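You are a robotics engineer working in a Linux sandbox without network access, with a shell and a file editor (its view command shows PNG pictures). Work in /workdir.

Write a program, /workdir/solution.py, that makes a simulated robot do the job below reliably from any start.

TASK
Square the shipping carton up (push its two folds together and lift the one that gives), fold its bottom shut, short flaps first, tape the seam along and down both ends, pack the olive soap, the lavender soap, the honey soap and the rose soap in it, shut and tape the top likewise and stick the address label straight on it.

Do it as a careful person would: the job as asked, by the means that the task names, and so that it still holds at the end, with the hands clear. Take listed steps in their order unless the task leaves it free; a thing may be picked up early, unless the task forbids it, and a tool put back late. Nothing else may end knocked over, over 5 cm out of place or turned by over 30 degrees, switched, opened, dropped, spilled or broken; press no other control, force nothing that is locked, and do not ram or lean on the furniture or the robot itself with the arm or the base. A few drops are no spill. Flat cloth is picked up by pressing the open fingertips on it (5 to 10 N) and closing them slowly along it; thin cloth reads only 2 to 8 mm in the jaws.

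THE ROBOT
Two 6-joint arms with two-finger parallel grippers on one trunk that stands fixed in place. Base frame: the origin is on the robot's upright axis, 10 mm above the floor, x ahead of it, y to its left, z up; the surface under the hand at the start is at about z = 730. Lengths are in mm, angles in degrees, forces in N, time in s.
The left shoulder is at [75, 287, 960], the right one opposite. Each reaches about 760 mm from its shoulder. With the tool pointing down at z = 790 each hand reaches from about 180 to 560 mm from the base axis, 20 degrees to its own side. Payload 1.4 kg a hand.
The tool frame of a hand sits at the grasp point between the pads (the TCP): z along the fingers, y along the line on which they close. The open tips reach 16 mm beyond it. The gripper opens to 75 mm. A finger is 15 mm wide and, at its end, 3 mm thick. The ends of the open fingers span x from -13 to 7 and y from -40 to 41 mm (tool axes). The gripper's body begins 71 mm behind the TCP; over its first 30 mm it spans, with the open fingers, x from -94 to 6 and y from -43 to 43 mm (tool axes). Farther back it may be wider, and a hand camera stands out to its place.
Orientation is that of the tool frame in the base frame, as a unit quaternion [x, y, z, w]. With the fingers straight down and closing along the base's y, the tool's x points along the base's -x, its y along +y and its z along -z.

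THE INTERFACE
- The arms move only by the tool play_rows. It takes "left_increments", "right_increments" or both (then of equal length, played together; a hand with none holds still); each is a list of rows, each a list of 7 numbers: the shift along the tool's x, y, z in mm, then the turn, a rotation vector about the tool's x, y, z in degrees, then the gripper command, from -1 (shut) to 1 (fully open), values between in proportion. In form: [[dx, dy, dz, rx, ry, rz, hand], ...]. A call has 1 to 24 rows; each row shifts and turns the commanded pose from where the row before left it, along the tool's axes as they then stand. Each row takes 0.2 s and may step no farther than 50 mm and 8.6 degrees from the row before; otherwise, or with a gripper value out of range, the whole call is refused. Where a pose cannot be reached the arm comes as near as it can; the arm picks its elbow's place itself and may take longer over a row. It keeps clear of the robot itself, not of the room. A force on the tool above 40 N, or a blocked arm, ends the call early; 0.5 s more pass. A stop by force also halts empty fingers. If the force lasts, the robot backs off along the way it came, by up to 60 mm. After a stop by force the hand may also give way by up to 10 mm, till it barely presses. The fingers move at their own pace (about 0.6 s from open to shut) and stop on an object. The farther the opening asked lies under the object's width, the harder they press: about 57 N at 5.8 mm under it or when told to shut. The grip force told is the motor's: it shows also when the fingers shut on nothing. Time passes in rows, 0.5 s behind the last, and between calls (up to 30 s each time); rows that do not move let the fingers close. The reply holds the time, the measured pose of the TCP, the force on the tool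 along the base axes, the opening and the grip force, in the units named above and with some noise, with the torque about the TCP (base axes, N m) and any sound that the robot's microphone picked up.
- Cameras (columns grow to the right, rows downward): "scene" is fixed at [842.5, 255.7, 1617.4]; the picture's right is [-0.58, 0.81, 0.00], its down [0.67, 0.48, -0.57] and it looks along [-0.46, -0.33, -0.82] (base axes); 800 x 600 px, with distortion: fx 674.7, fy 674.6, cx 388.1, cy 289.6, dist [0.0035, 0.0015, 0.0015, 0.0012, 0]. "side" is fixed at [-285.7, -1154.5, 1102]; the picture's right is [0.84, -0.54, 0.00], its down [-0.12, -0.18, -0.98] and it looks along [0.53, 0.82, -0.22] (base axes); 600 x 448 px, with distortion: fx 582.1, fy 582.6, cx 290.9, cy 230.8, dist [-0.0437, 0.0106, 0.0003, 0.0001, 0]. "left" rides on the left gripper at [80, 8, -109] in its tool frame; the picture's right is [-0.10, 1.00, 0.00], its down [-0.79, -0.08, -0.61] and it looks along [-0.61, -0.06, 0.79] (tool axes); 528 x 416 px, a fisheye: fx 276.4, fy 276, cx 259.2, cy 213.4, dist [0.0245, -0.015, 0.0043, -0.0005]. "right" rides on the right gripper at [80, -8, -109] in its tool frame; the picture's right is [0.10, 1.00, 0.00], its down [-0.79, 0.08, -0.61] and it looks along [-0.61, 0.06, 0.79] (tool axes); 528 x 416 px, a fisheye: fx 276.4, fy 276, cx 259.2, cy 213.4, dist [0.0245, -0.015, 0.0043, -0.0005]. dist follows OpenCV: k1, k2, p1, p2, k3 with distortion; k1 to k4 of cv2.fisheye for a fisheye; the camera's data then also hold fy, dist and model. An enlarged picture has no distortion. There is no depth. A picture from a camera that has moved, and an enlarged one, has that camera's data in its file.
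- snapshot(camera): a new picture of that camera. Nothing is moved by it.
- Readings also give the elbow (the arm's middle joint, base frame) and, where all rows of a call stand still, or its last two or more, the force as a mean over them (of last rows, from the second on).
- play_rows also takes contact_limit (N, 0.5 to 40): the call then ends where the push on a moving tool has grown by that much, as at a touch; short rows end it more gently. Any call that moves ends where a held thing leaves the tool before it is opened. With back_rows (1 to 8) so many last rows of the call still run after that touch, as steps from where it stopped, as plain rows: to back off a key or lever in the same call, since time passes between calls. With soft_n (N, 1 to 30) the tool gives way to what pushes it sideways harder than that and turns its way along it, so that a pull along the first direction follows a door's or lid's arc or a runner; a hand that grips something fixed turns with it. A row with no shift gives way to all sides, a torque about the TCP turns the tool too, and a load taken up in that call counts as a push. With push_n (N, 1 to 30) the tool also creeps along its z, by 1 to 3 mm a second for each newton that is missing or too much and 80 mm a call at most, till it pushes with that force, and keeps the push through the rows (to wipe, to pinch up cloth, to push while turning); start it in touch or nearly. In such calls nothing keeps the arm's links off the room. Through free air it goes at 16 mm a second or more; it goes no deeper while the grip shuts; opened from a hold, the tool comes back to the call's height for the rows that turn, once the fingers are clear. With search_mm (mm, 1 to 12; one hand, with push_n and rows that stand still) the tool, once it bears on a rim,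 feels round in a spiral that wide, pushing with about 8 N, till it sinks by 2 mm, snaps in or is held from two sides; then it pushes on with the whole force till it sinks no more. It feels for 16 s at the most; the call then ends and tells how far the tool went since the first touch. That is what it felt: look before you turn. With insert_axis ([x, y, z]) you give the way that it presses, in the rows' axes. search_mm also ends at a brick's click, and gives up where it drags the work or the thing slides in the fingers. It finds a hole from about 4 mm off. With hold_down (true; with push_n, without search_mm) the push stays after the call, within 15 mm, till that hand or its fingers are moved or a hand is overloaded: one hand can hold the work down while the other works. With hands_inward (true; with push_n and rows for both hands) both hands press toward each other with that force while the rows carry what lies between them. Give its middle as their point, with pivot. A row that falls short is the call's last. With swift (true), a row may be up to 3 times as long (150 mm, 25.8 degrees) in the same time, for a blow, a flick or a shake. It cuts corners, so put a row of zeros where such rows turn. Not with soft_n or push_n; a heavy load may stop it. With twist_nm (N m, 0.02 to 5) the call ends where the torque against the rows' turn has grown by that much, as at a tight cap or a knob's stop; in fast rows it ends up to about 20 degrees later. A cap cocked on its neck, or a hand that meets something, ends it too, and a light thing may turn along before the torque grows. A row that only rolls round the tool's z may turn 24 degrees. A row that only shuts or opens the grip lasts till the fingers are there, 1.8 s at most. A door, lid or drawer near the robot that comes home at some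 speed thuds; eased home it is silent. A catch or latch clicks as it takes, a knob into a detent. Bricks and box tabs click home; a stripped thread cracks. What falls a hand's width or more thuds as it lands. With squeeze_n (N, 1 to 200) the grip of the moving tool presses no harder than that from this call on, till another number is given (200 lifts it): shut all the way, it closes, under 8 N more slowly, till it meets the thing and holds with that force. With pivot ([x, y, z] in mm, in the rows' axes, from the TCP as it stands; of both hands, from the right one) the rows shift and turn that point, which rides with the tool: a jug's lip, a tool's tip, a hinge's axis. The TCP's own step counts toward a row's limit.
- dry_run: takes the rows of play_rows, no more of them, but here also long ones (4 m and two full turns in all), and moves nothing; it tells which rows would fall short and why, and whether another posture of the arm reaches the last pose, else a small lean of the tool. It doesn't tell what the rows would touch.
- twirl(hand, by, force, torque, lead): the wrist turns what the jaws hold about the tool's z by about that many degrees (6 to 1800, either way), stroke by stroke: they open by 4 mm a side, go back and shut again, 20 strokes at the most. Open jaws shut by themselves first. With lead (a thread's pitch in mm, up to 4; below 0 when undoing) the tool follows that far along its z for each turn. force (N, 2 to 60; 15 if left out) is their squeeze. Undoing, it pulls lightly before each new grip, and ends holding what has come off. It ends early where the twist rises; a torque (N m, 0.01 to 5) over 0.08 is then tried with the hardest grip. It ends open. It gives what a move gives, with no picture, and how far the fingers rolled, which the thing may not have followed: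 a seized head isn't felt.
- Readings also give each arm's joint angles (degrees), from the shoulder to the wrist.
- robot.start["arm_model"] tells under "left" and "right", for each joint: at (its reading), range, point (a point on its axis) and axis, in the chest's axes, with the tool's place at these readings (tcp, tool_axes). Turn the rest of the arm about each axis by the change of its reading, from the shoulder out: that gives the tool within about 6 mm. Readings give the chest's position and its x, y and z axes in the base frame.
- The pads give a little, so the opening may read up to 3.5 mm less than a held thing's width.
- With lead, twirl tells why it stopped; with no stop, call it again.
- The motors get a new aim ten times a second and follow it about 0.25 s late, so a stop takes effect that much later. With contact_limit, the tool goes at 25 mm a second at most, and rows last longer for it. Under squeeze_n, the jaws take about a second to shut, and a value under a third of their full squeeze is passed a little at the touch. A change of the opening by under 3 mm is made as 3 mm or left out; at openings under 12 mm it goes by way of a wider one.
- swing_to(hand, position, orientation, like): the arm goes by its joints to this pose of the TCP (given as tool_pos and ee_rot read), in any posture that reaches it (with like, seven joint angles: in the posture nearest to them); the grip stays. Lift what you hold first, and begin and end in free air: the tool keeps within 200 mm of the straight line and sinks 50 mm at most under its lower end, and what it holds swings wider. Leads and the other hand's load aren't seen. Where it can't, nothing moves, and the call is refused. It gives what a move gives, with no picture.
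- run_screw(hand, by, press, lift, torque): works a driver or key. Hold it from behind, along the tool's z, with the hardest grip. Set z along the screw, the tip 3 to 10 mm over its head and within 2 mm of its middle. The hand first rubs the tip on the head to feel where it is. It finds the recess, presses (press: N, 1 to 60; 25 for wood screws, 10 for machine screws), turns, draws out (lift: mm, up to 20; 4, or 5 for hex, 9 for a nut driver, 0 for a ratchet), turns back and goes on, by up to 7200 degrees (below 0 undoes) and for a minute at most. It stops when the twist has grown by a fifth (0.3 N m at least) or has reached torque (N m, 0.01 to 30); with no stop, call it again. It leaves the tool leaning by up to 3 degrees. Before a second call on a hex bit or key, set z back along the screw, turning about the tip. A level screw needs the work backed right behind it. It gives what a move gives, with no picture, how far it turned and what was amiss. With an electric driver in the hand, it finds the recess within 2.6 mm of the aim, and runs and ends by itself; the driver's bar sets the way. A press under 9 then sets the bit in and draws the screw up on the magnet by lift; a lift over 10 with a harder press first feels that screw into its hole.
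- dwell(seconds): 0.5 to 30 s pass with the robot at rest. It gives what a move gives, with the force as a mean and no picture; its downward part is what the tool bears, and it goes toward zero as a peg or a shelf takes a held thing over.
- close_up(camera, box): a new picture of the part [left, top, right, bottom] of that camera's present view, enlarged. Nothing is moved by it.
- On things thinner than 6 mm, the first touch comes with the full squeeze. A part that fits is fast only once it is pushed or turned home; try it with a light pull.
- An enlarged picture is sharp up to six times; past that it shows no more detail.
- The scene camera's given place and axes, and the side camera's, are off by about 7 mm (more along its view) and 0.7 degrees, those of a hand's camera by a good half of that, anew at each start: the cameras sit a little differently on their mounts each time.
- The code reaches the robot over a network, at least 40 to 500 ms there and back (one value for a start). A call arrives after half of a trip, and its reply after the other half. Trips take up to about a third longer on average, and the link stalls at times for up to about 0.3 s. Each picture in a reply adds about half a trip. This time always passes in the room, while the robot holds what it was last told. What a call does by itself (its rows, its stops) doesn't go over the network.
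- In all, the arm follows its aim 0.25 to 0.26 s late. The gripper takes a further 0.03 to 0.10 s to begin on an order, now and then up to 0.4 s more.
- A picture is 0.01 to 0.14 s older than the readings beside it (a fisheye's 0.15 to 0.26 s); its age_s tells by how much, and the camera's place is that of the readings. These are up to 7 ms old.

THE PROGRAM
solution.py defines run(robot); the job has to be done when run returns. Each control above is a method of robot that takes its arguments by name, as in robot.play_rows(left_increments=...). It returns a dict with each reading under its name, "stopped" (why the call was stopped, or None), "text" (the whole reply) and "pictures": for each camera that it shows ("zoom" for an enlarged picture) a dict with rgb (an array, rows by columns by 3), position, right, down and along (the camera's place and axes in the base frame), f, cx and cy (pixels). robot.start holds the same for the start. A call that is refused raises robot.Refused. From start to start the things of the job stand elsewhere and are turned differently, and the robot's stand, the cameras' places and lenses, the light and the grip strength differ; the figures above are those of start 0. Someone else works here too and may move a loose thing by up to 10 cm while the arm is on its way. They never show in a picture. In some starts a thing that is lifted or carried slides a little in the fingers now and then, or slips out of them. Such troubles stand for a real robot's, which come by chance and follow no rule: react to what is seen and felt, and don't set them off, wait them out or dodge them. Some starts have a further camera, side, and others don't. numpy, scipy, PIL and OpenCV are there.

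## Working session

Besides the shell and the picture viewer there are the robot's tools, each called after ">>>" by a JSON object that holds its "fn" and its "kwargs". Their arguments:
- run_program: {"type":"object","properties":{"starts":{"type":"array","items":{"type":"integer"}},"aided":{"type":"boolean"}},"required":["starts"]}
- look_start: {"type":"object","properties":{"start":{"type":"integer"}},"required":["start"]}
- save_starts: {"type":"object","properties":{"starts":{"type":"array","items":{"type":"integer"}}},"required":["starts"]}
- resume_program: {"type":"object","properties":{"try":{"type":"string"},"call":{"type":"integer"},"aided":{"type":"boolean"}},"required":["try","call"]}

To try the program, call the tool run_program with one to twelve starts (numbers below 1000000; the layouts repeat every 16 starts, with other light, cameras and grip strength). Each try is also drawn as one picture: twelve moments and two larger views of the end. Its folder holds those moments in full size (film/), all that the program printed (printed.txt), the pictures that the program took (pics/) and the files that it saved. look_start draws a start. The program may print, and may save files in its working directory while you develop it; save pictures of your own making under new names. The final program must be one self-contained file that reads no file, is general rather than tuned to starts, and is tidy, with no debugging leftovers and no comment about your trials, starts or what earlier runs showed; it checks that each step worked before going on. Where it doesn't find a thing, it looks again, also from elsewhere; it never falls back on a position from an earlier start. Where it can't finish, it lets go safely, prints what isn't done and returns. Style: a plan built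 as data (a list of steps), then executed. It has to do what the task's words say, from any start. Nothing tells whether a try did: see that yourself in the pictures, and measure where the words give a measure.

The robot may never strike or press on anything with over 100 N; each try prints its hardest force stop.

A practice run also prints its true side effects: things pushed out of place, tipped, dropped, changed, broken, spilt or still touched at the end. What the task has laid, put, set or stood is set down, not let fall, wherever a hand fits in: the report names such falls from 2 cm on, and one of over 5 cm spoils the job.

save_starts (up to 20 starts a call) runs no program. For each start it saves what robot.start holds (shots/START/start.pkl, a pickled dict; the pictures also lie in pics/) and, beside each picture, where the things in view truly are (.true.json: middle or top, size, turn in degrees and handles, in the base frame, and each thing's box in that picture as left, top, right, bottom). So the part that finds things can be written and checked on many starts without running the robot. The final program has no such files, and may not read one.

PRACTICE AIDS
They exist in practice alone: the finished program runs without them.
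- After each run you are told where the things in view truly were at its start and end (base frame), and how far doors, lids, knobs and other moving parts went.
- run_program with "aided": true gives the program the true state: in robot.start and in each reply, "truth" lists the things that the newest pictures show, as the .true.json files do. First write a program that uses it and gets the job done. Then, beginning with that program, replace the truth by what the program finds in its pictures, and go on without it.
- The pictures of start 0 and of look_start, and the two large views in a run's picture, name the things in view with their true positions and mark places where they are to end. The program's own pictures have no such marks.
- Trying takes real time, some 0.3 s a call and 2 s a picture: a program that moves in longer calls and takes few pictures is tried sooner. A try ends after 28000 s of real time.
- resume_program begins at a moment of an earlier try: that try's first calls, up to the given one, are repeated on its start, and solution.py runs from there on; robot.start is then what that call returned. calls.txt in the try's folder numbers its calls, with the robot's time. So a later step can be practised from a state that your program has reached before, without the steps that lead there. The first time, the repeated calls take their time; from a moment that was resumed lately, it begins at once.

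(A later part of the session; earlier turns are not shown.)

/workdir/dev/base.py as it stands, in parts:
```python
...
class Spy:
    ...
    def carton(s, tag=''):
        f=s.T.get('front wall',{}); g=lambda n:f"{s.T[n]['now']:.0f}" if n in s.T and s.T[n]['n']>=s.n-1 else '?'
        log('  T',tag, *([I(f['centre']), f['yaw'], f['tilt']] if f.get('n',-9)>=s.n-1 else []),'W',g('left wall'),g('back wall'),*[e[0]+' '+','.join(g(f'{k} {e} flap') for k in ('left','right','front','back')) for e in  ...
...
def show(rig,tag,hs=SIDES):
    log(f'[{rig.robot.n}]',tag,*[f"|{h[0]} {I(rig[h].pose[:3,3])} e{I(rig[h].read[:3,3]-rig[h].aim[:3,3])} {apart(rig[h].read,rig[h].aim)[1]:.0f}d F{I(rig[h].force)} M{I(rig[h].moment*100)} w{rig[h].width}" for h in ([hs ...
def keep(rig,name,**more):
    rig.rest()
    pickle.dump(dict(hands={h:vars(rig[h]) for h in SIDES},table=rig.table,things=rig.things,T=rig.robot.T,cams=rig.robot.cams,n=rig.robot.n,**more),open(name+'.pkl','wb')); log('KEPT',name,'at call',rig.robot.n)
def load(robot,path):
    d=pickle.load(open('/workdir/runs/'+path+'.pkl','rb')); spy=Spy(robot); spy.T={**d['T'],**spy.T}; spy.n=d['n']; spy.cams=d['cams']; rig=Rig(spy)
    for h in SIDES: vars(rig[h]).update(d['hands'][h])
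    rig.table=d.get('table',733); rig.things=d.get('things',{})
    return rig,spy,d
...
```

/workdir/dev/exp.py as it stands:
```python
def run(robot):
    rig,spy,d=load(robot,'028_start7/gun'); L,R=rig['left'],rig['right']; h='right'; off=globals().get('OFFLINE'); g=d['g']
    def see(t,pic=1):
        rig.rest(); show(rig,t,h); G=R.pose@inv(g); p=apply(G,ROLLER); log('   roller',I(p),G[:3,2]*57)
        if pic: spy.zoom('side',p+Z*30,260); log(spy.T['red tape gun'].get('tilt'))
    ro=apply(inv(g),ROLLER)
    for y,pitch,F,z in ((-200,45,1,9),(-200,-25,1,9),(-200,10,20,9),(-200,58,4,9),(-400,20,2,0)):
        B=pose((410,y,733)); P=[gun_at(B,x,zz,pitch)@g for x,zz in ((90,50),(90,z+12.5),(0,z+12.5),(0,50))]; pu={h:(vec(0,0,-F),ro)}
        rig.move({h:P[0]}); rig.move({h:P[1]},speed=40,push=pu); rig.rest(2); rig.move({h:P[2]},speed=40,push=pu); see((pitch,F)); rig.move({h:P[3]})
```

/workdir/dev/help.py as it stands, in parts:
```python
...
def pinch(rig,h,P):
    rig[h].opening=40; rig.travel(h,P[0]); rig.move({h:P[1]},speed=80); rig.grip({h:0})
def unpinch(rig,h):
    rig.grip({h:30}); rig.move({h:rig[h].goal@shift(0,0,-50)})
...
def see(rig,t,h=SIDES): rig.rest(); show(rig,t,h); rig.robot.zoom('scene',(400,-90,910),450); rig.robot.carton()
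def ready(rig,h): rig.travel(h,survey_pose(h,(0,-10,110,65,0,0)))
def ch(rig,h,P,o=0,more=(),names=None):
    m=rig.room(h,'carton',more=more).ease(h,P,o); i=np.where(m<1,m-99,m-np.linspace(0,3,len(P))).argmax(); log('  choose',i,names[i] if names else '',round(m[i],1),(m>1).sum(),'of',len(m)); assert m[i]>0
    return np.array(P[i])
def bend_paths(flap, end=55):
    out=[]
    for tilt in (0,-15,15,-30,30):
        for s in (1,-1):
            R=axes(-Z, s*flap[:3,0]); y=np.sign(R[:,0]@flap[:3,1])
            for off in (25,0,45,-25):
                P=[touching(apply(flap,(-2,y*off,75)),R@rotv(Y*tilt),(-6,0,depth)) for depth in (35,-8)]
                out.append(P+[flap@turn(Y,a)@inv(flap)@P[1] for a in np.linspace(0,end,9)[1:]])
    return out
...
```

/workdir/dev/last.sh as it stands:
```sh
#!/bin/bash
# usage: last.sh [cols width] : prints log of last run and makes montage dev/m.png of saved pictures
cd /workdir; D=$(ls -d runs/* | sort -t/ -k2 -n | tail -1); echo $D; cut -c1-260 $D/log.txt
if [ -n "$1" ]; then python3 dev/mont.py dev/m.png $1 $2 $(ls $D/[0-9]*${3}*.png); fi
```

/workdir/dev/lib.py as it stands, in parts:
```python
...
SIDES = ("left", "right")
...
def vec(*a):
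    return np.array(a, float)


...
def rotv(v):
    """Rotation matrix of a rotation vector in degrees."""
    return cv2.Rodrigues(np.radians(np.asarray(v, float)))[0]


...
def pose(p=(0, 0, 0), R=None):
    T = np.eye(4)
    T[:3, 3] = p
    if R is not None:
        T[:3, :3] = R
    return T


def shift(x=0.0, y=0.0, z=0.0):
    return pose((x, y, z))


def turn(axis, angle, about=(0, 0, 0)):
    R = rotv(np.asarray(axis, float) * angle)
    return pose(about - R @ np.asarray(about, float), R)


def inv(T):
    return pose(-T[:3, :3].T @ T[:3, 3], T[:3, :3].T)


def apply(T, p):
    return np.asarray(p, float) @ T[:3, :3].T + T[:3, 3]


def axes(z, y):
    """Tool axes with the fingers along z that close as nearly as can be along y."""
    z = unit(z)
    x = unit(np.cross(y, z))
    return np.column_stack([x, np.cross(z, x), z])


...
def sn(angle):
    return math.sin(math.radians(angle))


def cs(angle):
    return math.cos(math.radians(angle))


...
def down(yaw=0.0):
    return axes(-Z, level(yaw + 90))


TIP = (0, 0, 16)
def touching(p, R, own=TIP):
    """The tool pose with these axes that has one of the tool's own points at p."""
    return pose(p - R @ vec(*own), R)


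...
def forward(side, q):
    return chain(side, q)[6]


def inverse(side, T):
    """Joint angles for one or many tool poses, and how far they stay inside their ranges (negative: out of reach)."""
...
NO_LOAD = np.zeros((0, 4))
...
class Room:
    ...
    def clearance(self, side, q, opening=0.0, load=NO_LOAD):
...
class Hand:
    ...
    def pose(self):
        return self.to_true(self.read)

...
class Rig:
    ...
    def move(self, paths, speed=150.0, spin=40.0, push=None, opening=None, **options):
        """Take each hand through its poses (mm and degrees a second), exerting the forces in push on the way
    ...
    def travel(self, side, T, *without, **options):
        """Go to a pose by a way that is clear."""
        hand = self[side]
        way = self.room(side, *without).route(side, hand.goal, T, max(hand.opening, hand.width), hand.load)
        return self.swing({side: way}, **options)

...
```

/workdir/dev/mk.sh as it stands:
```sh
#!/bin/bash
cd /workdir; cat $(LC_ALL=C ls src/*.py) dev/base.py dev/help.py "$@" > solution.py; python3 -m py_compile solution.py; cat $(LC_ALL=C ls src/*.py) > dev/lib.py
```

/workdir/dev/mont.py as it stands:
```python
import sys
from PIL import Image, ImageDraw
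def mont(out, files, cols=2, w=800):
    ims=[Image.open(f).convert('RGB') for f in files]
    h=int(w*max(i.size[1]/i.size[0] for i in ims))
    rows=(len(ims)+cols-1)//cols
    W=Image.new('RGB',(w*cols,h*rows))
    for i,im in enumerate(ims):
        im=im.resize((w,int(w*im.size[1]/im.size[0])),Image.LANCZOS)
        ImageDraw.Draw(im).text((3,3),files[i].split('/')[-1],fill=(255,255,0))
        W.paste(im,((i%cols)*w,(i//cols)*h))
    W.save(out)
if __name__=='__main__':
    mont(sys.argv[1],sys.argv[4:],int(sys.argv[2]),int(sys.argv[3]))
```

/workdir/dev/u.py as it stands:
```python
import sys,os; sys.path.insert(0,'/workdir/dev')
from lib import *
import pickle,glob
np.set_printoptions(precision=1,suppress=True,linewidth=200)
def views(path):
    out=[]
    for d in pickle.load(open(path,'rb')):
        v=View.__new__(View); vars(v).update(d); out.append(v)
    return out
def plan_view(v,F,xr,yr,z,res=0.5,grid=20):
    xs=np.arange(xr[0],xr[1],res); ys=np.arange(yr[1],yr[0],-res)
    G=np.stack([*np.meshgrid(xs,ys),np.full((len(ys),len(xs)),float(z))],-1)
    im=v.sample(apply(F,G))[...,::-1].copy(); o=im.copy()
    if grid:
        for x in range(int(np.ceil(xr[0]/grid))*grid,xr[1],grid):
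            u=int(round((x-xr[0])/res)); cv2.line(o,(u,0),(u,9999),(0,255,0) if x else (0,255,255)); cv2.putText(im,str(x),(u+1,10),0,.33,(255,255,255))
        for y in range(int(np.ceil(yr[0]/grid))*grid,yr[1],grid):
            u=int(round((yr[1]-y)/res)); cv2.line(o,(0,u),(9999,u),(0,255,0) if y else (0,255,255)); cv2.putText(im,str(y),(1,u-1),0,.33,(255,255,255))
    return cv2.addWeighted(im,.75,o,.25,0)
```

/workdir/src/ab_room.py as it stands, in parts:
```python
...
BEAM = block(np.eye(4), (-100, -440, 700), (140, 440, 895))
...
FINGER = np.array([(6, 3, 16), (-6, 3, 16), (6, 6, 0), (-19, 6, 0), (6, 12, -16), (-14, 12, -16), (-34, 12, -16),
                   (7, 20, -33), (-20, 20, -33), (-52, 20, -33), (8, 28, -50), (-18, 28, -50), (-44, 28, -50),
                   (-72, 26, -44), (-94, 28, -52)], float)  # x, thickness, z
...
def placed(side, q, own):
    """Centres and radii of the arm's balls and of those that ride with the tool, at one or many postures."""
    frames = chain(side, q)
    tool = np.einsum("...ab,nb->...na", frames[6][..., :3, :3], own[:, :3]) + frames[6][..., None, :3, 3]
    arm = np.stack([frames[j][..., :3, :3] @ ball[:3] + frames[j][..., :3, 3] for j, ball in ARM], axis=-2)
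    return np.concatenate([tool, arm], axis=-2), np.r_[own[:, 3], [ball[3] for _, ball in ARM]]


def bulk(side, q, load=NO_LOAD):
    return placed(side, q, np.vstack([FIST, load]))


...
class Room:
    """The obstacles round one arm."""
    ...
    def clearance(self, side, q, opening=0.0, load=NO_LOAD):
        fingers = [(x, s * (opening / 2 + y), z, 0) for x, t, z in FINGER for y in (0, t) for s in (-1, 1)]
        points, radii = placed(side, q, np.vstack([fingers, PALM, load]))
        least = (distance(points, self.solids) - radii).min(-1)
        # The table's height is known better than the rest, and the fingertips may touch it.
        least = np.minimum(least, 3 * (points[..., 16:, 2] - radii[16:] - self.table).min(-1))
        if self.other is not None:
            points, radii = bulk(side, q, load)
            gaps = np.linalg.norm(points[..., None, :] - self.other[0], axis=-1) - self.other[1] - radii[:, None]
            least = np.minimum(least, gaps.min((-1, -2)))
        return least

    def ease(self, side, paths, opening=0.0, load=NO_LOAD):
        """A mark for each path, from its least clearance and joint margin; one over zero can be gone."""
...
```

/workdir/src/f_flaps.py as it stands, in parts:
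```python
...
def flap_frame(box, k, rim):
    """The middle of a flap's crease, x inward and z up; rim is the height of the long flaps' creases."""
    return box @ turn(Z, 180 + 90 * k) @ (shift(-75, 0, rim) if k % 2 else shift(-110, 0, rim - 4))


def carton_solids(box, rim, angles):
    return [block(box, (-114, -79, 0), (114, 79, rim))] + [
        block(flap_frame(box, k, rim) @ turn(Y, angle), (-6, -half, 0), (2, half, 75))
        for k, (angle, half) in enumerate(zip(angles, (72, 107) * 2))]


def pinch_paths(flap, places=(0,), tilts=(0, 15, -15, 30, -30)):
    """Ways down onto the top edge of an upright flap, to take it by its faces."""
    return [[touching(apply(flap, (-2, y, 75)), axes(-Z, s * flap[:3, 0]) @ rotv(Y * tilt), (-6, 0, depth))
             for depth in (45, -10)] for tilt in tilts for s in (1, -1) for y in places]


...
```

```bash
cd /workdir
python3 - <<'EOF'
s=open('/workdir/src/f_flaps.py').read()
s=s[:s.index('def pinch_paths')]+'''def fold_path(flap, place, roll, tilts, bent, end):
    """A way to fold a flap with one hand, so that nothing shoves the light carton aside.

    The hand takes the upright flap by its faces and turns it about its crease. Then it opens and rights itself
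    while the outer fingertip bears the flap on down. Gives the poses and the opening at each."""
    def at(angle, lean_in, tilt, opening, reach):
        R = flap[:3, :3] @ rotv(Y * lean_in) @ rotv(X * tilt) @ axes(-Z, roll * X)
        return touching(apply(flap @ turn(Y, angle), (-4, place, reach)), R, (0, -roll * opening / 2, 16))

    poses = [at(0, 0, tilts[0], 4, 95)] + [at(a, a, tilts[0], 4, 52) for a in np.linspace(0, bent, 6)]
    stages = np.linspace((bent + 2, bent, tilts[0], 14), (end, 0, tilts[1], 46), 9)
    return poses + [at(*stage, 52) for stage in stages]


FOLD_OPENINGS = np.r_[40, 40, np.full(5, 4), np.linspace(14, 46, 9)]
'''
open('/workdir/src/f_flaps.py','w').write(s)
s=open('/workdir/src/ab_room.py').read()
s=s.replace('''    tool = np.einsum("...ab,nb->...na", frames[6][..., :3, :3], own[:, :3]) + frames[6][..., None, :3, 3]
''','''    tool = own[..., :3] @ np.swapaxes(frames[6][..., :3, :3], -1, -2) + frames[6][..., None, :3, 3]
''')
s=s.replace("np.r_[own[:, 3], [ball","np.r_[own.reshape(-1, *own.shape[-2:])[0, :, 3], [ball")
s=s.replace('''        fingers = [(x, s * (opening / 2 + y), z, 0) for x, t, z in FINGER for y in (0, t) for s in (-1, 1)]
        points, radii = placed(side, q, np.vstack([fingers, PALM, load]))
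''','''        own = np.vstack([FINGERS, PALM, load])
        spread = np.zeros(own.shape)
        spread[:len(FINGERS), 1] = np.resize((-0.5, 0.5), len(FINGERS))
        points, radii = placed(side, q, own + np.multiply.outer(opening, spread))
''')
s=s.replace('''PALM = ''','''FINGERS = np.array([(x, s * y, z, 0) for x, thickness, z in FINGER for y in (0, thickness) for s in (-1, 1)])
PALM = ''',1)
open('/workdir/src/ab_room.py','w').write(s)
s=open('/workdir/dev/help.py').read()
open('/workdir/dev/help.py','w').write(s[:s.index('def bend_paths')])
EOF
cat > dev/t.py <<'EOF'
from u import *
import time
exec(open('help.py').read())
os_=list(itertools.product((-45,-22,0,22,45),(1,-1),itertools.product((-30,-15,0,15,30),(-25,-12,0,12,25))))
ol=list(itertools.product((-75,-50,50,75),(1,-1),[(t,t) for t in (-40,-25,-10,10,25,40)]))
for H in (166.5,91):
 for c in ((420,-40,-70),(420,-110,-70),(420,-250,-70),(490,-110,-70),(490,-200,-70),(450,-110,-50),(450,-110,-88)):
  B=pose((c[0],c[1],735),rotv(Z*c[2])); A=[0]*4; o=[]; other=None; t0=time.time()
  for k,h,bent,end in ((2,'right',48,140),(0,'right',48,140),(1,'right',40,90),(3,'left',42,90)):
    S=carton_solids(B,H,A); F=flap_frame(B,k,H); op=ol if k%2 else os_
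    if k==1: op=[a for a in op if a[0]>0 and a[2][0]<0]
    P=np.array([fold_path(F,*a,bent,end) for a in op]); m=Room(735,[BEAM]+[S[j+1] for j in range(4) if j!=k and not A[j]],other).ease(h,P,FOLD_OPENINGS); i=m.argmax()
    o+=[str(op[i]).replace(' ',''),round(m[i]),'|']; A[k]=88
    if k==1: other=bulk(h,inverse(h,P[i,-1])[0])
  print(H,c,*o,round(time.time()-t0,1))
EOF
dev/mk.sh dev/exp.py; cd dev && python3 t.py
```

```text
166.5 (420, -40, -70) (45,-1,(30,12)) -1 | (22,1,(-15,-12)) 6 | (50,-1,(-40,-40)) -29 | (50,1,(-40,-40)) 27 | 0.7
166.5 (420, -110, -70) (-22,-1,(15,12)) 6 | (22,1,(-15,-12)) 6 | (50,1,(-10,-10)) -31 | (-50,1,(-40,-40)) -10 | 0.7
166.5 (420, -250, -70) (-22,-1,(15,12)) 6 | (22,1,(-15,-12)) 6 | (75,-1,(-10,-10)) -36 | (75,1,(-40,-40)) 7 | 0.7
166.5 (490, -110, -70) (45,-1,(30,25)) -1 | (22,1,(-15,-12)) 4 | (50,1,(-10,-10)) -72 | (50,1,(-40,-40)) -4 | 0.7
166.5 (490, -200, -70) (-22,-1,(15,12)) 6 | (22,1,(-15,-12)) 6 | (50,1,(-10,-10)) -59 | (75,1,(-40,-40)) -17 | 0.7
166.5 (450, -110, -50) (-22,-1,(15,12)) 6 | (22,1,(-15,-12)) 2 | (50,1,(-10,-10)) -56 | (50,1,(-25,-25)) -6 | 0.7
166.5 (450, -110, -88) (-22,-1,(30,0)) -2 | (22,1,(-15,-25)) -1 | (50,-1,(-40,-40)) -9 | (75,-1,(-40,-40)) -19 | 0.7
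91 (420, -40, -70) (-22,-1,(15,12)) 6 | (22,1,(-15,-12)) 6 | (50,-1,(-25,-25)) -17 | (75,1,(-40,-40)) 27 | 0.7
91 (420, -110, -70) (-45,-1,(0,0)) 15 | (45,1,(0,0)) 15 | (50,-1,(-10,-10)) -8 | (75,1,(-40,-40)) 0 | 0.7
91 (420, -250, -70) (-45,-1,(0,0)) 15 | (45,1,(0,0)) 15 | (50,1,(-10,-10)) 4 | (75,1,(-40,-40)) -18 | 0.7
91 (490, -110, -70) (-22,-1,(15,12)) 6 | (22,1,(-15,-12)) 6 | (50,1,(-10,-10)) -47 | (75,1,(-40,-40)) -18 | 0.7
91 (490, -200, -70) (-45,-1,(0,0)) 14 | (22,1,(-15,-12)) 6 | (50,1,(-10,-10)) -33 | (75,1,(-40,-40)) -3 | 0.7
91 (450, -110, -50) (-22,-1,(15,12)) 6 | (22,1,(-15,-12)) 6 | (50,1,(-10,-10)) -30 | (75,1,(-10,-10)) -9 | 0.7
91 (450, -110, -88) (-22,-1,(15,12)) 6 | (22,1,(-15,-12)) 6 | (50,-1,(-40,-40)) 21 | (75,1,(-40,-40)) -16 | 0.7
```

```bash
cd /workdir && python3 - <<'EOF'
s=open('/workdir/src/f_flaps.py').read()
s=s[:s.index('def fold_path')]+'''def on_flap(flap, roll, angle, lean_in, tilt, swivel, place, opening, reach=52):
    """The tool with its outer fingertip on the outer face of a flap that is folded to an angle."""
    R = flap[:3, :3] @ rotv(Y * lean_in) @ rotv(X * tilt) @ rotv(Z * roll * swivel) @ axes(-Z, roll * X)
    return touching(apply(flap @ turn(Y, angle), (-4, place, reach)), R, (0, -roll * opening / 2, 16))


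def fold_path(flap, roll, place, first, tilts, swivel, bent, end):
    """A way to fold a flap with one hand, so that nothing shoves the light carton aside.

    The hand takes the upright flap by its faces and turns it about its crease. Then it opens and rights itself
    while the outer fingertip bears the flap on down."""
    astride = flap @ turn(Y, first, (-2, 0, 62)) @ inv(flap) @ on_flap(flap, roll, 0, 0, tilts[0], 0, place, 4)
    stages = np.vstack([np.linspace((first, first, tilts[0], 0, place, 4), (bent, bent, tilts[0], 0, place, 4), 5),
                        np.linspace((bent + 2, bent, tilts[0], 0, place, 14), (90, 0, tilts[1], 0, place, 46), 6),
                        np.linspace((90, 0, tilts[1], 0, place, 46), (end, 0, tilts[1], swivel, place, 46), 5)[1:]])
    return [astride @ shift(0, 0, -45), astride] + [on_flap(flap, roll, *stage) for stage in stages]


FOLD_OPENINGS = np.r_[46, 46, np.full(5, 4), np.linspace(14, 46, 6), np.full(4, 46)]


def push_path(flap, roll, place, lean_in, tilt):
    poses = [on_flap(flap, roll, a, lean_in * min(1, (90 - a) / 45), tilt, 0, place, 46) for a in np.linspace(-20, 90, 12)]
    return [poses[0] @ shift(0, 0, -45)] + poses
'''
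open('/workdir/src/f_flaps.py','w').write(s)
EOF
cat > dev/t.py <<'EOF'
from u import *
import time
exec(open('help.py').read())
os_=[(r,r*p,f,(r*a,r*b),s) for r,p,f,a,b,s in itertools.product((1,-1),(15,30,42),(0,20),(-30,-15,0,15),(-20,-10,0,10),(0,45,90))]
ol=[(r,p,f,(t,t),0) for r,p,f,t in itertools.product((1,-1),(50,75),(0,25),(-25,-10,0,10,25))]
op3=list(itertools.product((1,-1),(50,75),(0,-25),(-40,-25,-10)))
for H in (166.5,91):
 for c in ((420,-40,-70),(420,-110,-70),(420,-250,-70),(490,-110,-70),(490,-200,-70),(450,-110,-50),(450,-110,-88)):
  B=pose((c[0],c[1],735),rotv(Z*c[2])); A=[0]*4; o=[]; other=None; t0=time.time()
  for k,h,bent,end in ((2,'right',42,140),(0,'right',42,140),(1,'right',40,90),(3,'left',42,90)):
    S=carton_solids(B,H,A); F=flap_frame(B,k,H); op=[os_,ol,os_,op3][k]
    P=np.array([push_path(F,*a) if k==3 else fold_path(F,*a,bent,end) for a in op]); m=Room(735,[BEAM]+[S[j+1] for j in range(4) if j!=k and not A[j]],other).ease(h,P,46 if k==3 else FOLD_OPENINGS); i=m.argmax()
    o+=[str(op[i]).replace(' ',''),round(m[i]),'|']; A[k]=88
    if k==1: other=bulk(h,inverse(h,P[i,-1])[0])
  print(H,c,*o,round(time.time()-t0,1))
EOF
dev/mk.sh dev/exp.py; cd dev && python3 t.py
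```

```text
166.5 (420, -40, -70) (-1,-30,20,(15,10),0) 8 | (1,30,0,(-15,-10),0) 8 | (-1,75,25,(-25,-25),0) 19 | (1,75,0,-40) 27 | 1.8
166.5 (420, -110, -70) (-1,-30,20,(15,10),0) 8 | (1,30,20,(-15,-10),0) 8 | (-1,75,25,(-25,-25),0) 19 | (1,75,0,-40) 27 | 1.7
166.5 (420, -250, -70) (-1,-30,20,(15,10),0) 8 | (1,42,20,(0,0),0) 15 | (1,50,25,(25,25),0) 19 | (1,75,-25,-25) -21 | 1.8
166.5 (490, -110, -70) (-1,-30,20,(15,10),0) 8 | (1,30,20,(-15,-10),0) 8 | (1,75,25,(25,25),0) 11 | (1,50,-25,-25) -1 | 1.7
166.5 (490, -200, -70) (-1,-30,20,(15,10),0) 8 | (1,30,20,(-15,-10),0) 8 | (1,75,25,(25,25),0) 19 | (1,50,0,-40) 0 | 1.7
166.5 (450, -110, -50) (-1,-30,0,(15,10),0) 8 | (1,30,20,(-15,-10),0) 8 | (1,50,25,(25,25),0) 19 | (1,50,-25,-25) -2 | 1.7
166.5 (450, -110, -88) (-1,-30,20,(15,10),0) 8 | (1,30,0,(-15,-10),0) 8 | (-1,75,25,(-25,-25),0) 19 | (1,75,-25,-40) 27 | 1.7
91 (420, -40, -70) (-1,-42,20,(0,0),0) 15 | (1,30,0,(-15,-10),0) 8 | (-1,75,25,(-25,-25),0) 19 | (1,75,0,-40) 27 | 1.8
91 (420, -110, -70) (-1,-42,20,(0,0),0) 15 | (1,42,20,(0,0),0) 15 | (-1,75,25,(-25,-25),0) 19 | (1,75,0,-40) 27 | 1.8
91 (420, -250, -70) (-1,-42,20,(0,0),0) 15 | (1,42,20,(0,0),0) 16 | (-1,50,25,(0,0),0) 19 | (1,75,-25,-25) -4 | 1.9
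91 (490, -110, -70) (-1,-42,20,(0,0),0) 10 | (1,30,20,(-15,-10),0) 8 | (1,75,25,(25,25),0) 19 | (1,75,-25,-10) -11 | 1.7
91 (490, -200, -70) (-1,-42,20,(0,0),0) 15 | (1,42,20,(0,0),0) 15 | (1,50,25,(25,25),0) 19 | (1,75,-25,-25) -10 | 1.7
91 (450, -110, -50) (-1,-42,0,(0,0),0) 13 | (1,42,20,(0,0),0) 15 | (-1,75,25,(25,25),0) 19 | (1,75,0,-10) -2 | 1.7
91 (450, -110, -88) (-1,-42,20,(0,0),0) 15 | (1,30,0,(-15,-10),0) 8 | (-1,75,25,(-25,-25),0) 19 | (1,75,0,-40) 27 | 1.7
```

```bash
cd /workdir && cat > dev/exp.py <<'EOF'
def run(robot):
    rig,spy,d=load(robot,'027_start7/short'); L,R=rig['left'],rig['right']
    B=d['B']; H=166.5; A=[85,0,85,0]; h='right'; off=globals().get('OFFLINE')
    def upd(): rig.things['carton']=carton_solids(B,H,A)
    upd(); B1=pose((420,-100,733),rotv(Z*-75)); M=B1@inv(B); S=carton_solids(B1,H,A); F=flap_frame(B1,1,H)
    ol=[(r,p,f,(t,t),0) for r,p,f,t in itertools.product((1,-1),(50,75),(25,),(-25,-10,0))]
    P=ch(rig,h,[fold_path(F,*a,40,90) for a in ol],FOLD_OPENINGS,more=[S[4]],names=ol)
    R.opening=46; rig.travel(h,inv(M)@P[0]); rig.move({h:inv(M)@P[1]},speed=80); rig.move({h:inv(M)@P[1]},opening=20); rig.move({h:inv(M)@P[2]},speed=30,opening=0); see(rig,'pinched',h)
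    rig.move({h:P[2]},speed=60); B=B1; rig.move({h:P[3:7]},spin=30); R.opening=14; rig.move({h:P[7:13]},spin=30,opening=46); see(rig,'far',h)
    A[1]=90; upd(); keep(rig,'far',B=B)
    h='left'; F=flap_frame(B,3,H); op3=list(itertools.product((1,-1),(50,75),(0,-25),(-25,-40,-10)))
    P=ch(rig,h,[push_path(F,*a) for a in op3],46,names=op3); L.opening=46; rig.travel(h,P[0]); rig.move({h:P[1:8]},speed=60); see(rig,'half')
    rig.move({h:P[8:]},speed=60); rig.move({h:P[-1]},push={h:(vec(0,0,-15),TIP)}); see(rig,'near')
    rig.move({'right':shift(0,0,70)@R.goal}); see(rig,'held','left'); keep(rig,'held',B=B)
EOF
dev/mk.sh dev/exp.py && python3 dev/fake.py 027_start7/short | grep choose
```

```text
  choose 0 (1, 50, 25, (-25, -25), 0) 18.3 12 of 12
  choose 7 (1, 75, 0, -40) -0.7 0 of 24Traceback (most recent call last):
  File "/workdir/dev/fake.py", line 20, in <module>
    f=Fake(pickle.load(open('/workdir/runs/'+sys.argv[1]+'.pkl','rb'))); S.run(f); print('robot s',round(f.t))
                                                                         ~~~~~^^^
  File "/workdir/solution.py", line 845, in run
    P=ch(rig,h,[push_path(F,*a) for a in op3],46,names=op3); L.opening=46; rig.travel(h,P[0]); rig.move({h:P[1:8]},speed=60); see(rig,'half')
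  File "/workdir/solution.py", line 832, in ch
    m=rig.room(h,'carton',more=more).ease(h,P,o); i=np.where(m<1,m-99,m-np.linspace(0,3,len(P))).argmax(); log('  choose',i,names[i] if names else '',round(m[i],1),(m>1).sum(),'of',len(m)); assert m[i]>0
                                                                                                                                                                                                     ^^^^^^
AssertionError
```

```bash
cd /workdir && sed -i 's/product((1,-1),(50,75),(25,)/product((-1,1),(80,),(25,)/' dev/exp.py && dev/mk.sh dev/exp.py && python3 dev/fake.py 027_start7/short | grep choose
```

```text
  choose 0 (-1, 80, 25, (-25, -25), 0) 20.5 6 of 6
  choose 1 (1, 50, 0, -40) 26.8 9 of 24
```

>>> {"fn": "resume_program", "kwargs": {"try": "027_start7", "call": 269, "aided": true}}

```text
start 7: the program ran to its end; ended at 555 s after 24 calls; force stops 0; side effects: so carton left bottom is still touched; picture: runs/030_start7/film.png
truly, at the start (base frame, mm): shipping carton middle [412.0, -76.0, 735.0], turned -89.0 degrees; olive soap middle [323.0, 152.0, 750.0], turned 177.0 degrees; shipping carton inside top [372.0, -76.0, 812.0], turned -89.0 degrees; lavender soap middle [348.0, 287.0, 750.0], turned -26.0 degrees; honey soap middle [444.0, 115.0, 750.0], turned -3.0 degrees; rose soap middle [493.0, 283.0, 750.0], turned -161.0 degrees; address label middle [551.0, 151.0, 808.0], turned -89.0 degrees; shipping carton left bottom flap middle [331.0, -42.0, 742.0], turned to 0.0 degrees (shut 90.0, open 0.0); shipping carton front bottom flap middle [328.0, -77.0, 735.0], turned to 0.0 degrees (shut 90.0, open 0.0); shipping carton left wall middle [411.0, -41.0, 742.0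], turned to 2.0 degrees (shut 90.0, open 0.0); shipping carton back bottom flap middle [330.0, -227.0, 744.0], turned to 0.0 degrees (shut 90.0, open 0.0); shipping carton left top flap middle [491.0, -39.0, 742.0], turned to 0.0 degrees (shut 90.0, open 0.0); label feeder middle [589.0, 152.0, 771.0], turned -89.0 degrees; shipping carton back wall middle [414.0, -226.0, 744.0], turned to 178.0 degrees (shut 90.0, open 0.0); shipping carton front top flap middle [496.0, -74.0, 735.0], turned to 0.0 degrees (shut 90.0, open 0.0); shipping carton right bottom flap middle [335.0, -262.0, 738.0], turned to -0.0 degrees (shut 90.0, open 0.0)
truly, at the end (base frame, mm): shipping carton middle [309.0, -33.0, 855.0], turned -86.0 degrees; olive soap middle [323.0, 152.0, 750.0], turned 177.0 degrees; shipping carton inside top [386.0, -28.0, 894.0], turned -86.0 degrees; lavender soap middle [348.0, 287.0, 750.0], turned -26.0 degrees; honey soap middle [444.0, 119.0, 750.0], turned -7.0 degrees; rose soap middle [493.0, 283.0, 750.0], turned -161.0 degrees; address label middle [551.0, 151.0, 808.0], turned -89.0 degrees; shipping carton left bottom flap middle [380.0, 46.0, 882.0], turned to 113.0 degrees (shut 90.0, open 0.0); shipping carton left wall middle [379.0, 82.0, 855.0], turned to 88.1 degrees (shut 90.0, open 0.0); shipping carton back wall middle [463.0, -27.0, 855.0], turned to 91.9 degrees (shut 90.0, open 0.0); shipping carton front bottom flap middle [309.0, -33.0, 939.0], turned to -0.3 degrees (shut 90.0, open 0.0); shipping carton back bottom flap middle [458.0, -28.0, 938.0], turned to 7.4 degrees (shut 90.0, open 0.0); shipping carton right bottom flap middle [392.0, -104.0, 901.0], turned to 83.0 degrees (shut 90.0, open 0.0); shipping carton left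 top flap middle [379.0, 81.0, 775.0], turned to 1.4 degrees (shut 90.0, open 0.0); shipping carton front top flap middle [310.0, -33.0, 771.0], turned to 1.3 degrees (shut 90.0, open 0.0); shipping carton back top flap middle [463.0, -27.0, 771.0], turned to 0.0 degrees (shut 90.0, open 0.0)
truly, parts that move: shipping carton left bottom flap turns from 90 (shut) to 0 (open) degrees: 0 at the start, 0 to 141.4 on the way, 113 at the end; shipping carton front bottom flap turns from 90 (shut) to 0 (open) degrees: 0 at the start, -0.3 to 1.1 on the way, -0.3 at the end; shipping carton left wall turns from 90 (shut) to 0 (open) degrees: 2 at the start, 2 to 90.5 on the way, 88.1 at the end; shipping carton back bottom flap turns from 90 (shut) to 0 (open) degrees: 0 at the start, 0 to 24.3 on the way, 7.4 at the end; shipping carton left top flap turns from 90 (shut) to 0 (open) degrees: 0 at the start, 0 to 1.4 on the way, 1.4 at the end; shipping carton back wall turns from 90 (shut) to 0 (open) degrees: 178 at the start, 89.5 to 178 on the way, 91.9 at the end; shipping carton front top flap turns from 90 (shut) to 0 (open) degrees: 0 at the start, -0.7 to 1.3 on the way, 1.3 at the end; shipping carton right bottom flap turns from 90 (shut) to 0 (open) degrees: -0 at the start, -0 to 132.6 on the way, 83 at the end
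```

```bash
cd /workdir && dev/last.sh 3 440
```

```text
runs/030_start7
  choose 0 (-1, 80, 25, (-25, -25), 0) 20.5 6 of 6
[274] pinched |r 442,-102,963 e2,2,3 1d F3,1,5 M-28,27,7 w4.0
  T  304,-64,855 -71.0 89 W 90 90 b 84,81,1,21 t ?,0,?,1
[279] far |r 443,-183,920 e0,0,2 1d F-3,0,0 M3,1,3 w46.1
  T  310,-116,855 -83.0 90 W 90 90 b 83,85,1,10 t ?,0,?,-0
KEPT far at call 281
  choose 1 (1, 50, 0, -40) 26.8 9 of 24
[284] half |l 384,-46,955 e0,1,0 0d F-2,2,-1 M-3,2,1 w45.7 |r 442,-183,920 e0,0,2 0d F-3,0,0 M1,-5,-3 w46.1
  T  308,-116,855 -82.0 90 W 89 91 b 83,84,-0,10 t ?,0,?,-0
[288] near |l 376,-5,881 e4,-4,3 2d F1,0,1 M-6,-8,-2 w45.7 |r 442,-184,920 e0,0,2 1d F-2,0,0 M4,-1,0 w46.1
  T  310,-33,855 -86.0 90 W 88 92 b 113,83,-0,7 t 1,?,1,?
[291] held |l 376,-5,881 e4,-4,3 2d F0,-1,1 M-6,-1,-2 w45.7
  T  309,-33,855 -86.0 90 W 88 92 b 113,83,-0,7 t 1,?,1,0
KEPT held at call 293
```

View /workdir/dev/m.png

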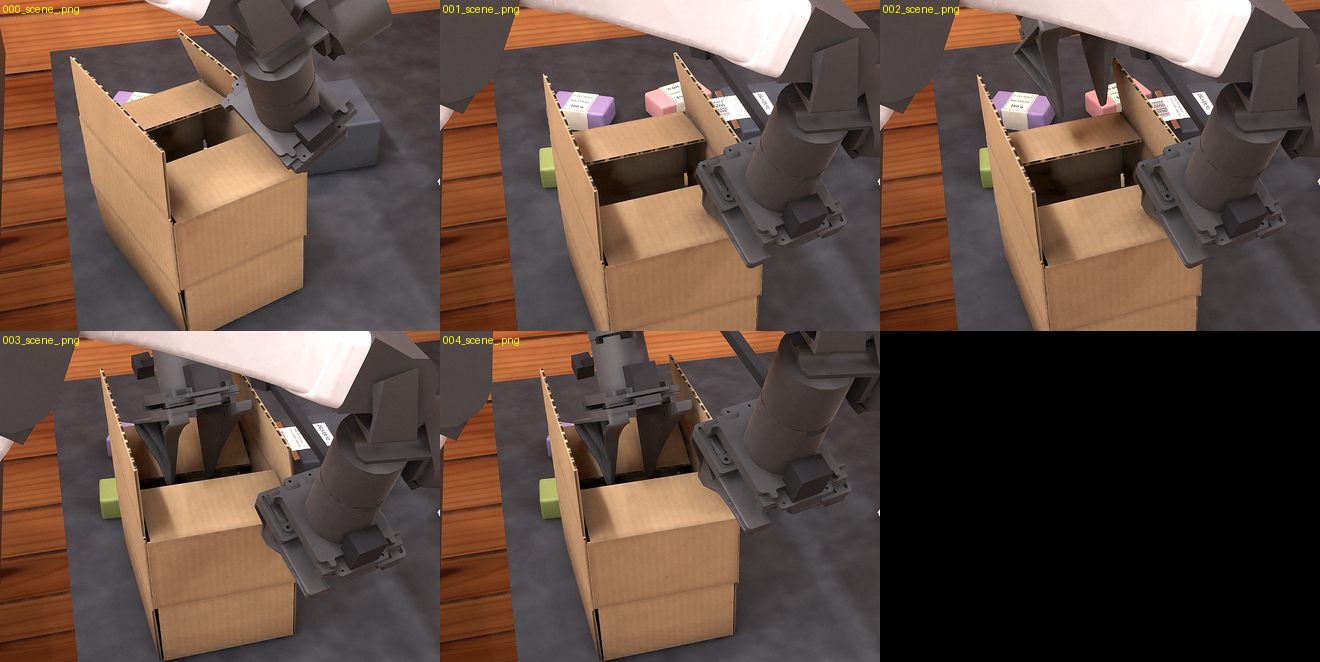

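```bash
cd /workdir && cat >> dev/help.py <<'EOF'
def tr(rig,t='',h=SIDES):
    show(rig,t,h)
    if not globals().get('OFFLINE'): rig.robot.close_up(camera='scene',box=[100,100,500,400]); rig.robot.carton()
EOF
python3 - <<'EOF'
s=open('/workdir/dev/exp.py').read()
open('/workdir/dev/exp_long.py','w').write(s)
s=s[:s.index("    rig.move({h:P[2]},speed=60)")].replace("see(rig,'pinched',h)","")+'''    rig.move({h:P[2]},speed=60); tr(rig,'carried',h); rig.move({h:P[3:7]},spin=30); see(rig,'bent',h)
    for k in range(7,11): R.opening=FOLD_OPENINGS[k]; rig.move({h:P[k]},spin=30); see(rig,k,h)
'''
open('/workdir/dev/exp.py','w').write(s)
EOF
dev/mk.sh dev/exp.py
```

```text
(no output)
```

>>> {"fn": "resume_program", "kwargs": {"try": "027_start7", "call": 269, "aided": true}}

```text
start 7: the program ran to its end; ended at 544 s after 21 calls; force stops 0; side effects: so carton back bottom is still touched; picture: runs/031_start7/film.png
truly, at the start (base frame, mm): shipping carton middle [412.0, -76.0, 735.0], turned -89.0 degrees; olive soap middle [323.0, 152.0, 750.0], turned 177.0 degrees; shipping carton inside top [372.0, -76.0, 812.0], turned -89.0 degrees; lavender soap middle [348.0, 287.0, 750.0], turned -26.0 degrees; honey soap middle [444.0, 115.0, 750.0], turned -3.0 degrees; rose soap middle [493.0, 283.0, 750.0], turned -161.0 degrees; address label middle [551.0, 151.0, 808.0], turned -89.0 degrees; shipping carton left bottom flap middle [331.0, -42.0, 742.0], turned to 0.0 degrees (shut 90.0, open 0.0); shipping carton front bottom flap middle [328.0, -77.0, 735.0], turned to 0.0 degrees (shut 90.0, open 0.0); shipping carton left wall middle [411.0, -41.0, 742.0], turned to 2.0 degrees (shut 90.0, open 0.0); shipping carton back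 bottom flap middle [330.0, -227.0, 744.0], turned to 0.0 degrees (shut 90.0, open 0.0); shipping carton left top flap middle [491.0, -39.0, 742.0], turned to 0.0 degrees (shut 90.0, open 0.0); label feeder middle [589.0, 152.0, 771.0], turned -89.0 degrees; shipping carton back wall middle [414.0, -226.0, 744.0], turned to 178.0 degrees (shut 90.0, open 0.0); shipping carton front top flap middle [496.0, -74.0, 735.0], turned to 0.0 degrees (shut 90.0, open 0.0); shipping carton right bottom flap middle [335.0, -262.0, 738.0], turned to -0.0 degrees (shut 90.0, open 0.0)
truly, at the end (base frame, mm): shipping carton middle [322.0, -111.0, 855.0], turned -85.0 degrees; olive soap middle [323.0, 152.0, 750.0], turned 177.0 degrees; shipping carton inside top [398.0, -105.0, 894.0], turned -85.0 degrees; lavender soap middle [348.0, 287.0, 750.0], turned -26.0 degrees; honey soap middle [444.0, 119.0, 750.0], turned -7.0 degrees; rose soap middle [493.0, 283.0, 750.0], turned -161.0 degrees; address label middle [551.0, 151.0, 808.0], turned -89.0 degrees; shipping carton right bottom flap middle [404.0, -179.0, 903.0], turned to 79.9 degrees (shut 90.0, open 0.0); shipping carton back bottom flap middle [465.0, -99.0, 937.0], turned to 15.3 degrees (shut 90.0, open 0.0); shipping carton right wall middle [407.0, -216.0, 855.0], turned to 90.3 degrees (shut 90.0, open 0.0); shipping carton back wall middle [475.0, -98.0, 855.0], turned to 89.7 degrees (shut 90.0, open 0.0); shipping carton front bottom flap middle [322.0, -111.0, 939.0], turned to 1.0 degrees (shut 90.0, open 0.0); shipping carton left bottom flap middle [392.0, -31.0, 901.0], turned to 83.2 degrees (shut 90.0, open 0.0); shipping carton right top flap middle [407.0, -216.0, 775.0], turned to 0.0 degrees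 (shut 90.0, open 0.0); shipping carton back top flap middle [474.0, -98.0, 771.0], turned to 0.3 degrees (shut 90.0, open 0.0); shipping carton left wall middle [389.0, 7.0, 855.0], turned to 90.3 degrees (shut 90.0, open 0.0)
truly, parts that move: shipping carton left bottom flap turns from 90 (shut) to 0 (open) degrees: 0 at the start, 0 to 86.9 on the way, 83.2 at the end; shipping carton front bottom flap turns from 90 (shut) to 0 (open) degrees: 0 at the start, 0 to 1 on the way, 1 at the end; shipping carton left wall turns from 90 (shut) to 0 (open) degrees: 2 at the start, 2 to 90.8 on the way, 90.3 at the end; shipping carton back bottom flap turns from 90 (shut) to 0 (open) degrees: 0 at the start, 0 to 36.1 on the way, 15.3 at the end; shipping carton left top flap turns from 90 (shut) to 0 (open) degrees: 0 at the start, 0 to 0 on the way, 0 at the end; shipping carton back wall turns from 90 (shut) to 0 (open) degrees: 178 at the start, 89.2 to 178 on the way, 89.7 at the end; shipping carton front top flap turns from 90 (shut) to 0 (open) degrees: 0 at the start, 0 to 0 on the way, 0 at the end; shipping carton right bottom flap turns from 90 (shut) to 0 (open) degrees: -0 at the start, -0 to 84.2 on the way, 79.9 at the end
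```

```bash
cd /workdir && dev/last.sh 3 440
```

```text
runs/031_start7
  choose 0 (-1, 80, 25, (-25, -25), 0) 20.5 6 of 6
[274] carried |r 485,-170,962 e-5,1,1 2d F-4,2,1 M-10,28,-9 w4.0
  T  346,-120,856 -75.0 90 W 90 90 b 83,80,1,20 t ?,0,?,1
[277] bent |r 472,-173,959 e-3,2,8 3d F0,-1,9 M-62,100,8 w6.1
  T  353,-119,857 -76.0 88 W 91 89 b 87,84,1,36 t ?,0,?,1
[280] 7 |r 472,-174,956 e2,2,9 2d F2,0,5 M-2,15,-3 w14.4
  T  340,-115,855 -81.0 90 W 91 89 b 84,80,1,21 t ?,0,?,1
[283] 8 |r 463,-178,946 e1,0,4 1d F-1,0,1 M5,-1,2 w20.5
  T  330,-114,855 -83.0 90 W 90 90 b 83,80,1,18 t ?,0,?,1
[286] 9 |r 456,-181,938 e0,0,2 1d F-3,0,0 M7,-6,1 w26.6
  T  326,-113,855 -85.0 90 W 90 90 b 83,80,1,16 t ?,0,?,1
[289] 10 |r 450,-182,932 e0,0,2 1d F-2,0,0 M4,-4,3 w33.5
  T  322,-111,855 -85.0 90 W 90 90 b 83,80,1,15 t ?,0,?,0
```

View /workdir/dev/m.png

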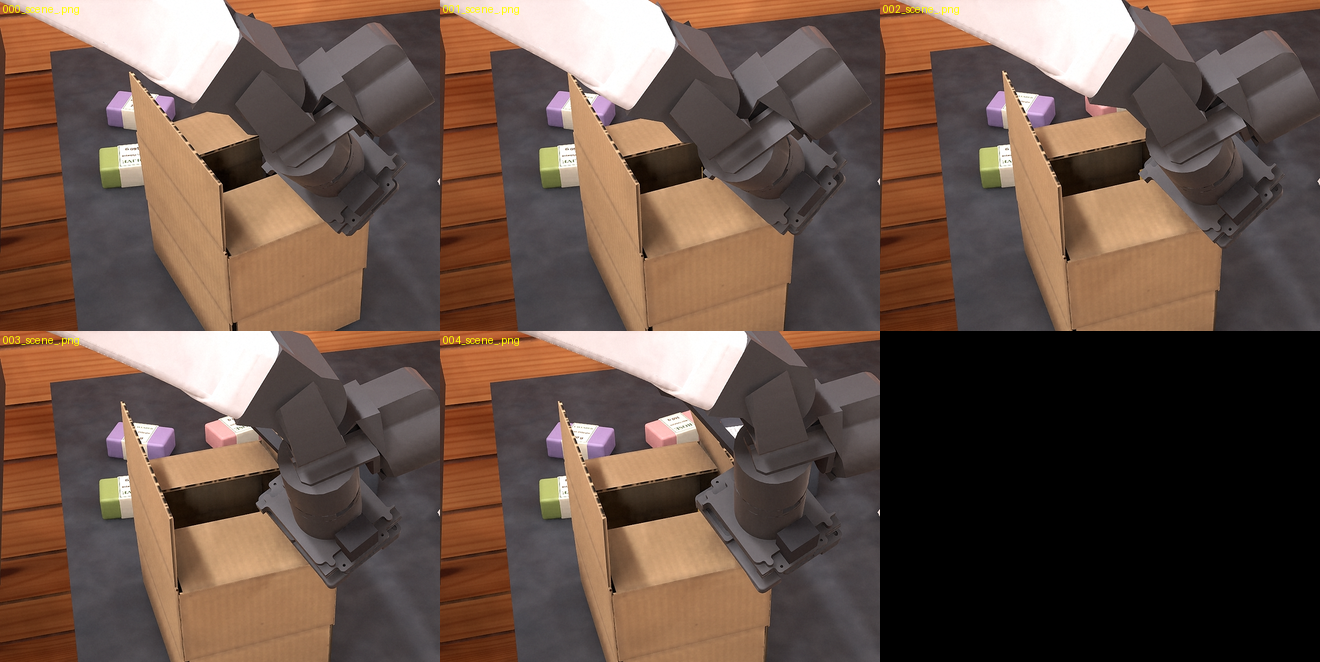

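```bash
cd /workdir
cat > dev/exp.py <<'EOF'
def run(robot):
    rig,spy,d=load(robot,'025_start7/short'); L,R=rig['left'],rig['right']
    B=d['B']; H=166.5; A=[60,0,60,0]; h='right'; off=globals().get('OFFLINE')
    def upd(): rig.things['carton']=carton_solids(B,H,A)
    upd(); B1=pose((420,-100,733),rotv(Z*-75)); M=B1@inv(B); F=flap_frame(B,3,H)
    P=ch(rig,h,[[on_flap(F,r,0,0,0,0,0,4,z) for z in (95,52)] for r in (1,-1)]); pinch(rig,h,P); rig.move({h:M@P[1]},speed=80); unpinch(rig,h); B=B1; upd(); ready(rig,h); tr(rig,'moved',h)
    S=carton_solids(B,H,A); hold=B@touching(vec(53,22,H-4),axes(vec(sn(38),0,-cs(38)),-Y))
    P=ch(rig,'left',[[shift(0,0,95)@hold,hold]],more=[S[2],S[4]]); L.opening=0; rig.travel('left',P[0]); rig.move({'left':P[1]},speed=60); see(rig,'hold','left')
    F=flap_frame(B,3,H); op=list(itertools.product((1,-1),(-70,-50,-85),(-40,-25,-55),(0,15,30)))
    def path(r,y,l,t,angles): return [on_flap(F,r,a,l,t,0,y,-6,58) for a in angles]
    P=ch(rig,h,[[shift(0,0,40)@path(*a,[-25])[0]]+path(*a,np.linspace(-25,44,7)) for a in op],names=op); a=op[ch.i]
    R.opening=0; rig.travel(h,P[0]); rig.move({h:P[1:]},speed=50); see(rig,'44')
    rig.move({'left':B@shift(-40,0,100)@inv(B)@hold},speed=100); ready(rig,'left'); P=path(*a,np.linspace(44,90,5)); rig.move({h:P},speed=50); rig.move({h:P[-1]},push={h:(vec(0,0,-10),TIP)}); see(rig,'near',h)
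    A=[90,0,90,90]; upd(); h='left'; F=flap_frame(B,1,H); op3=list(itertools.product((1,-1),(-60,-80),(0,25),(25,40,10)))
    P=ch(rig,h,[push_path(F,*a) for a in op3],46,names=op3); L.opening=46; rig.travel(h,P[0]); rig.move({h:P[1:8]},speed=60); see(rig,'half')
    rig.move({h:P[8:]},speed=60); rig.move({h:P[-1]},push={h:(vec(0,0,-15),TIP)}); see(rig,'far')
    rig.move({'right':shift(0,0,70)@R.goal}); see(rig,'held','left'); keep(rig,'held',B=B)
EOF
sed -i 's/assert m\[i\]>0/ch.i=i; assert m[i]>0/' dev/help.py
dev/mk.sh dev/exp.py && python3 dev/fake.py 025_start7/short | grep choose
```

```text
  choose 0  8.2 2 of 2
  choose 0  -50.2 0 of 1Traceback (most recent call last):
  File "/workdir/dev/fake.py", line 20, in <module>
    f=Fake(pickle.load(open('/workdir/runs/'+sys.argv[1]+'.pkl','rb'))); S.run(f); print('robot s',round(f.t))
                                                                         ~~~~~^^^
  File "/workdir/solution.py", line 844, in run
    P=ch(rig,'left',[[shift(0,0,95)@hold,hold]],more=[S[2],S[4]]); L.opening=0; rig.travel('left',P[0]); rig.move({'left':P[1]},speed=60); see(rig,'hold','left')
  File "/workdir/solution.py", line 832, in ch
    m=rig.room(h,'carton',more=more).ease(h,P,o); i=np.where(m<1,m-99,m-np.linspace(0,3,len(P))).argmax(); log('  choose',i,names[i] if names else '',round(m[i],1),(m>1).sum(),'of',len(m)); ch.i=i; assert m[i]>0
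                                                                                                                                                                                                             ^^^^^^
AssertionError
```

```bash
cd /workdir && cat >> dev/u.py <<'EOF'
def why(side,P,solids,opening=0,other=None,load=NO_LOAD):
    q,m=inverse(side,np.array(P)); print('q',q,'margin',m)
    print('solids',[Room(0,[s]).clearance(side,q,opening,load).round() for s in solids], 'other',Room(0,[],other).clearance(side,q,opening,load).round())
EOF
cat > dev/t.py <<'EOF'
from u import *
H=166.5;B=pose((420,-100,733),rotv(Z*-75));S=carton_solids(B,H,[60,0,60,0]); hold=B@touching(vec(53,22,H-4),axes(vec(sn(38),0,-cs(38)),-Y))
why('left',[shift(0,0,95)@hold,hold],[BEAM,S[2],S[4]]); print(forward('left',vec(0,0,90,0,0,0)))
EOF
cd dev; python3 t.py
```

```text
q [[ -40.4   36.3   68.2   42.7  -20.5 -151.5]
 [ -40.4   40.5   83.2   23.5  -20.5 -151.5]] margin [-33.5 -33.5]
solids [array([98., 93.]), array([26.,  8.]), array([57., 52.])] other [944. 944.]
[[   0.     0.     1.   565.3]
 [   0.     1.     0.   300. ]
 [  -1.     0.     0.  1240. ]
 [   0.     0.     0.     1. ]]
```

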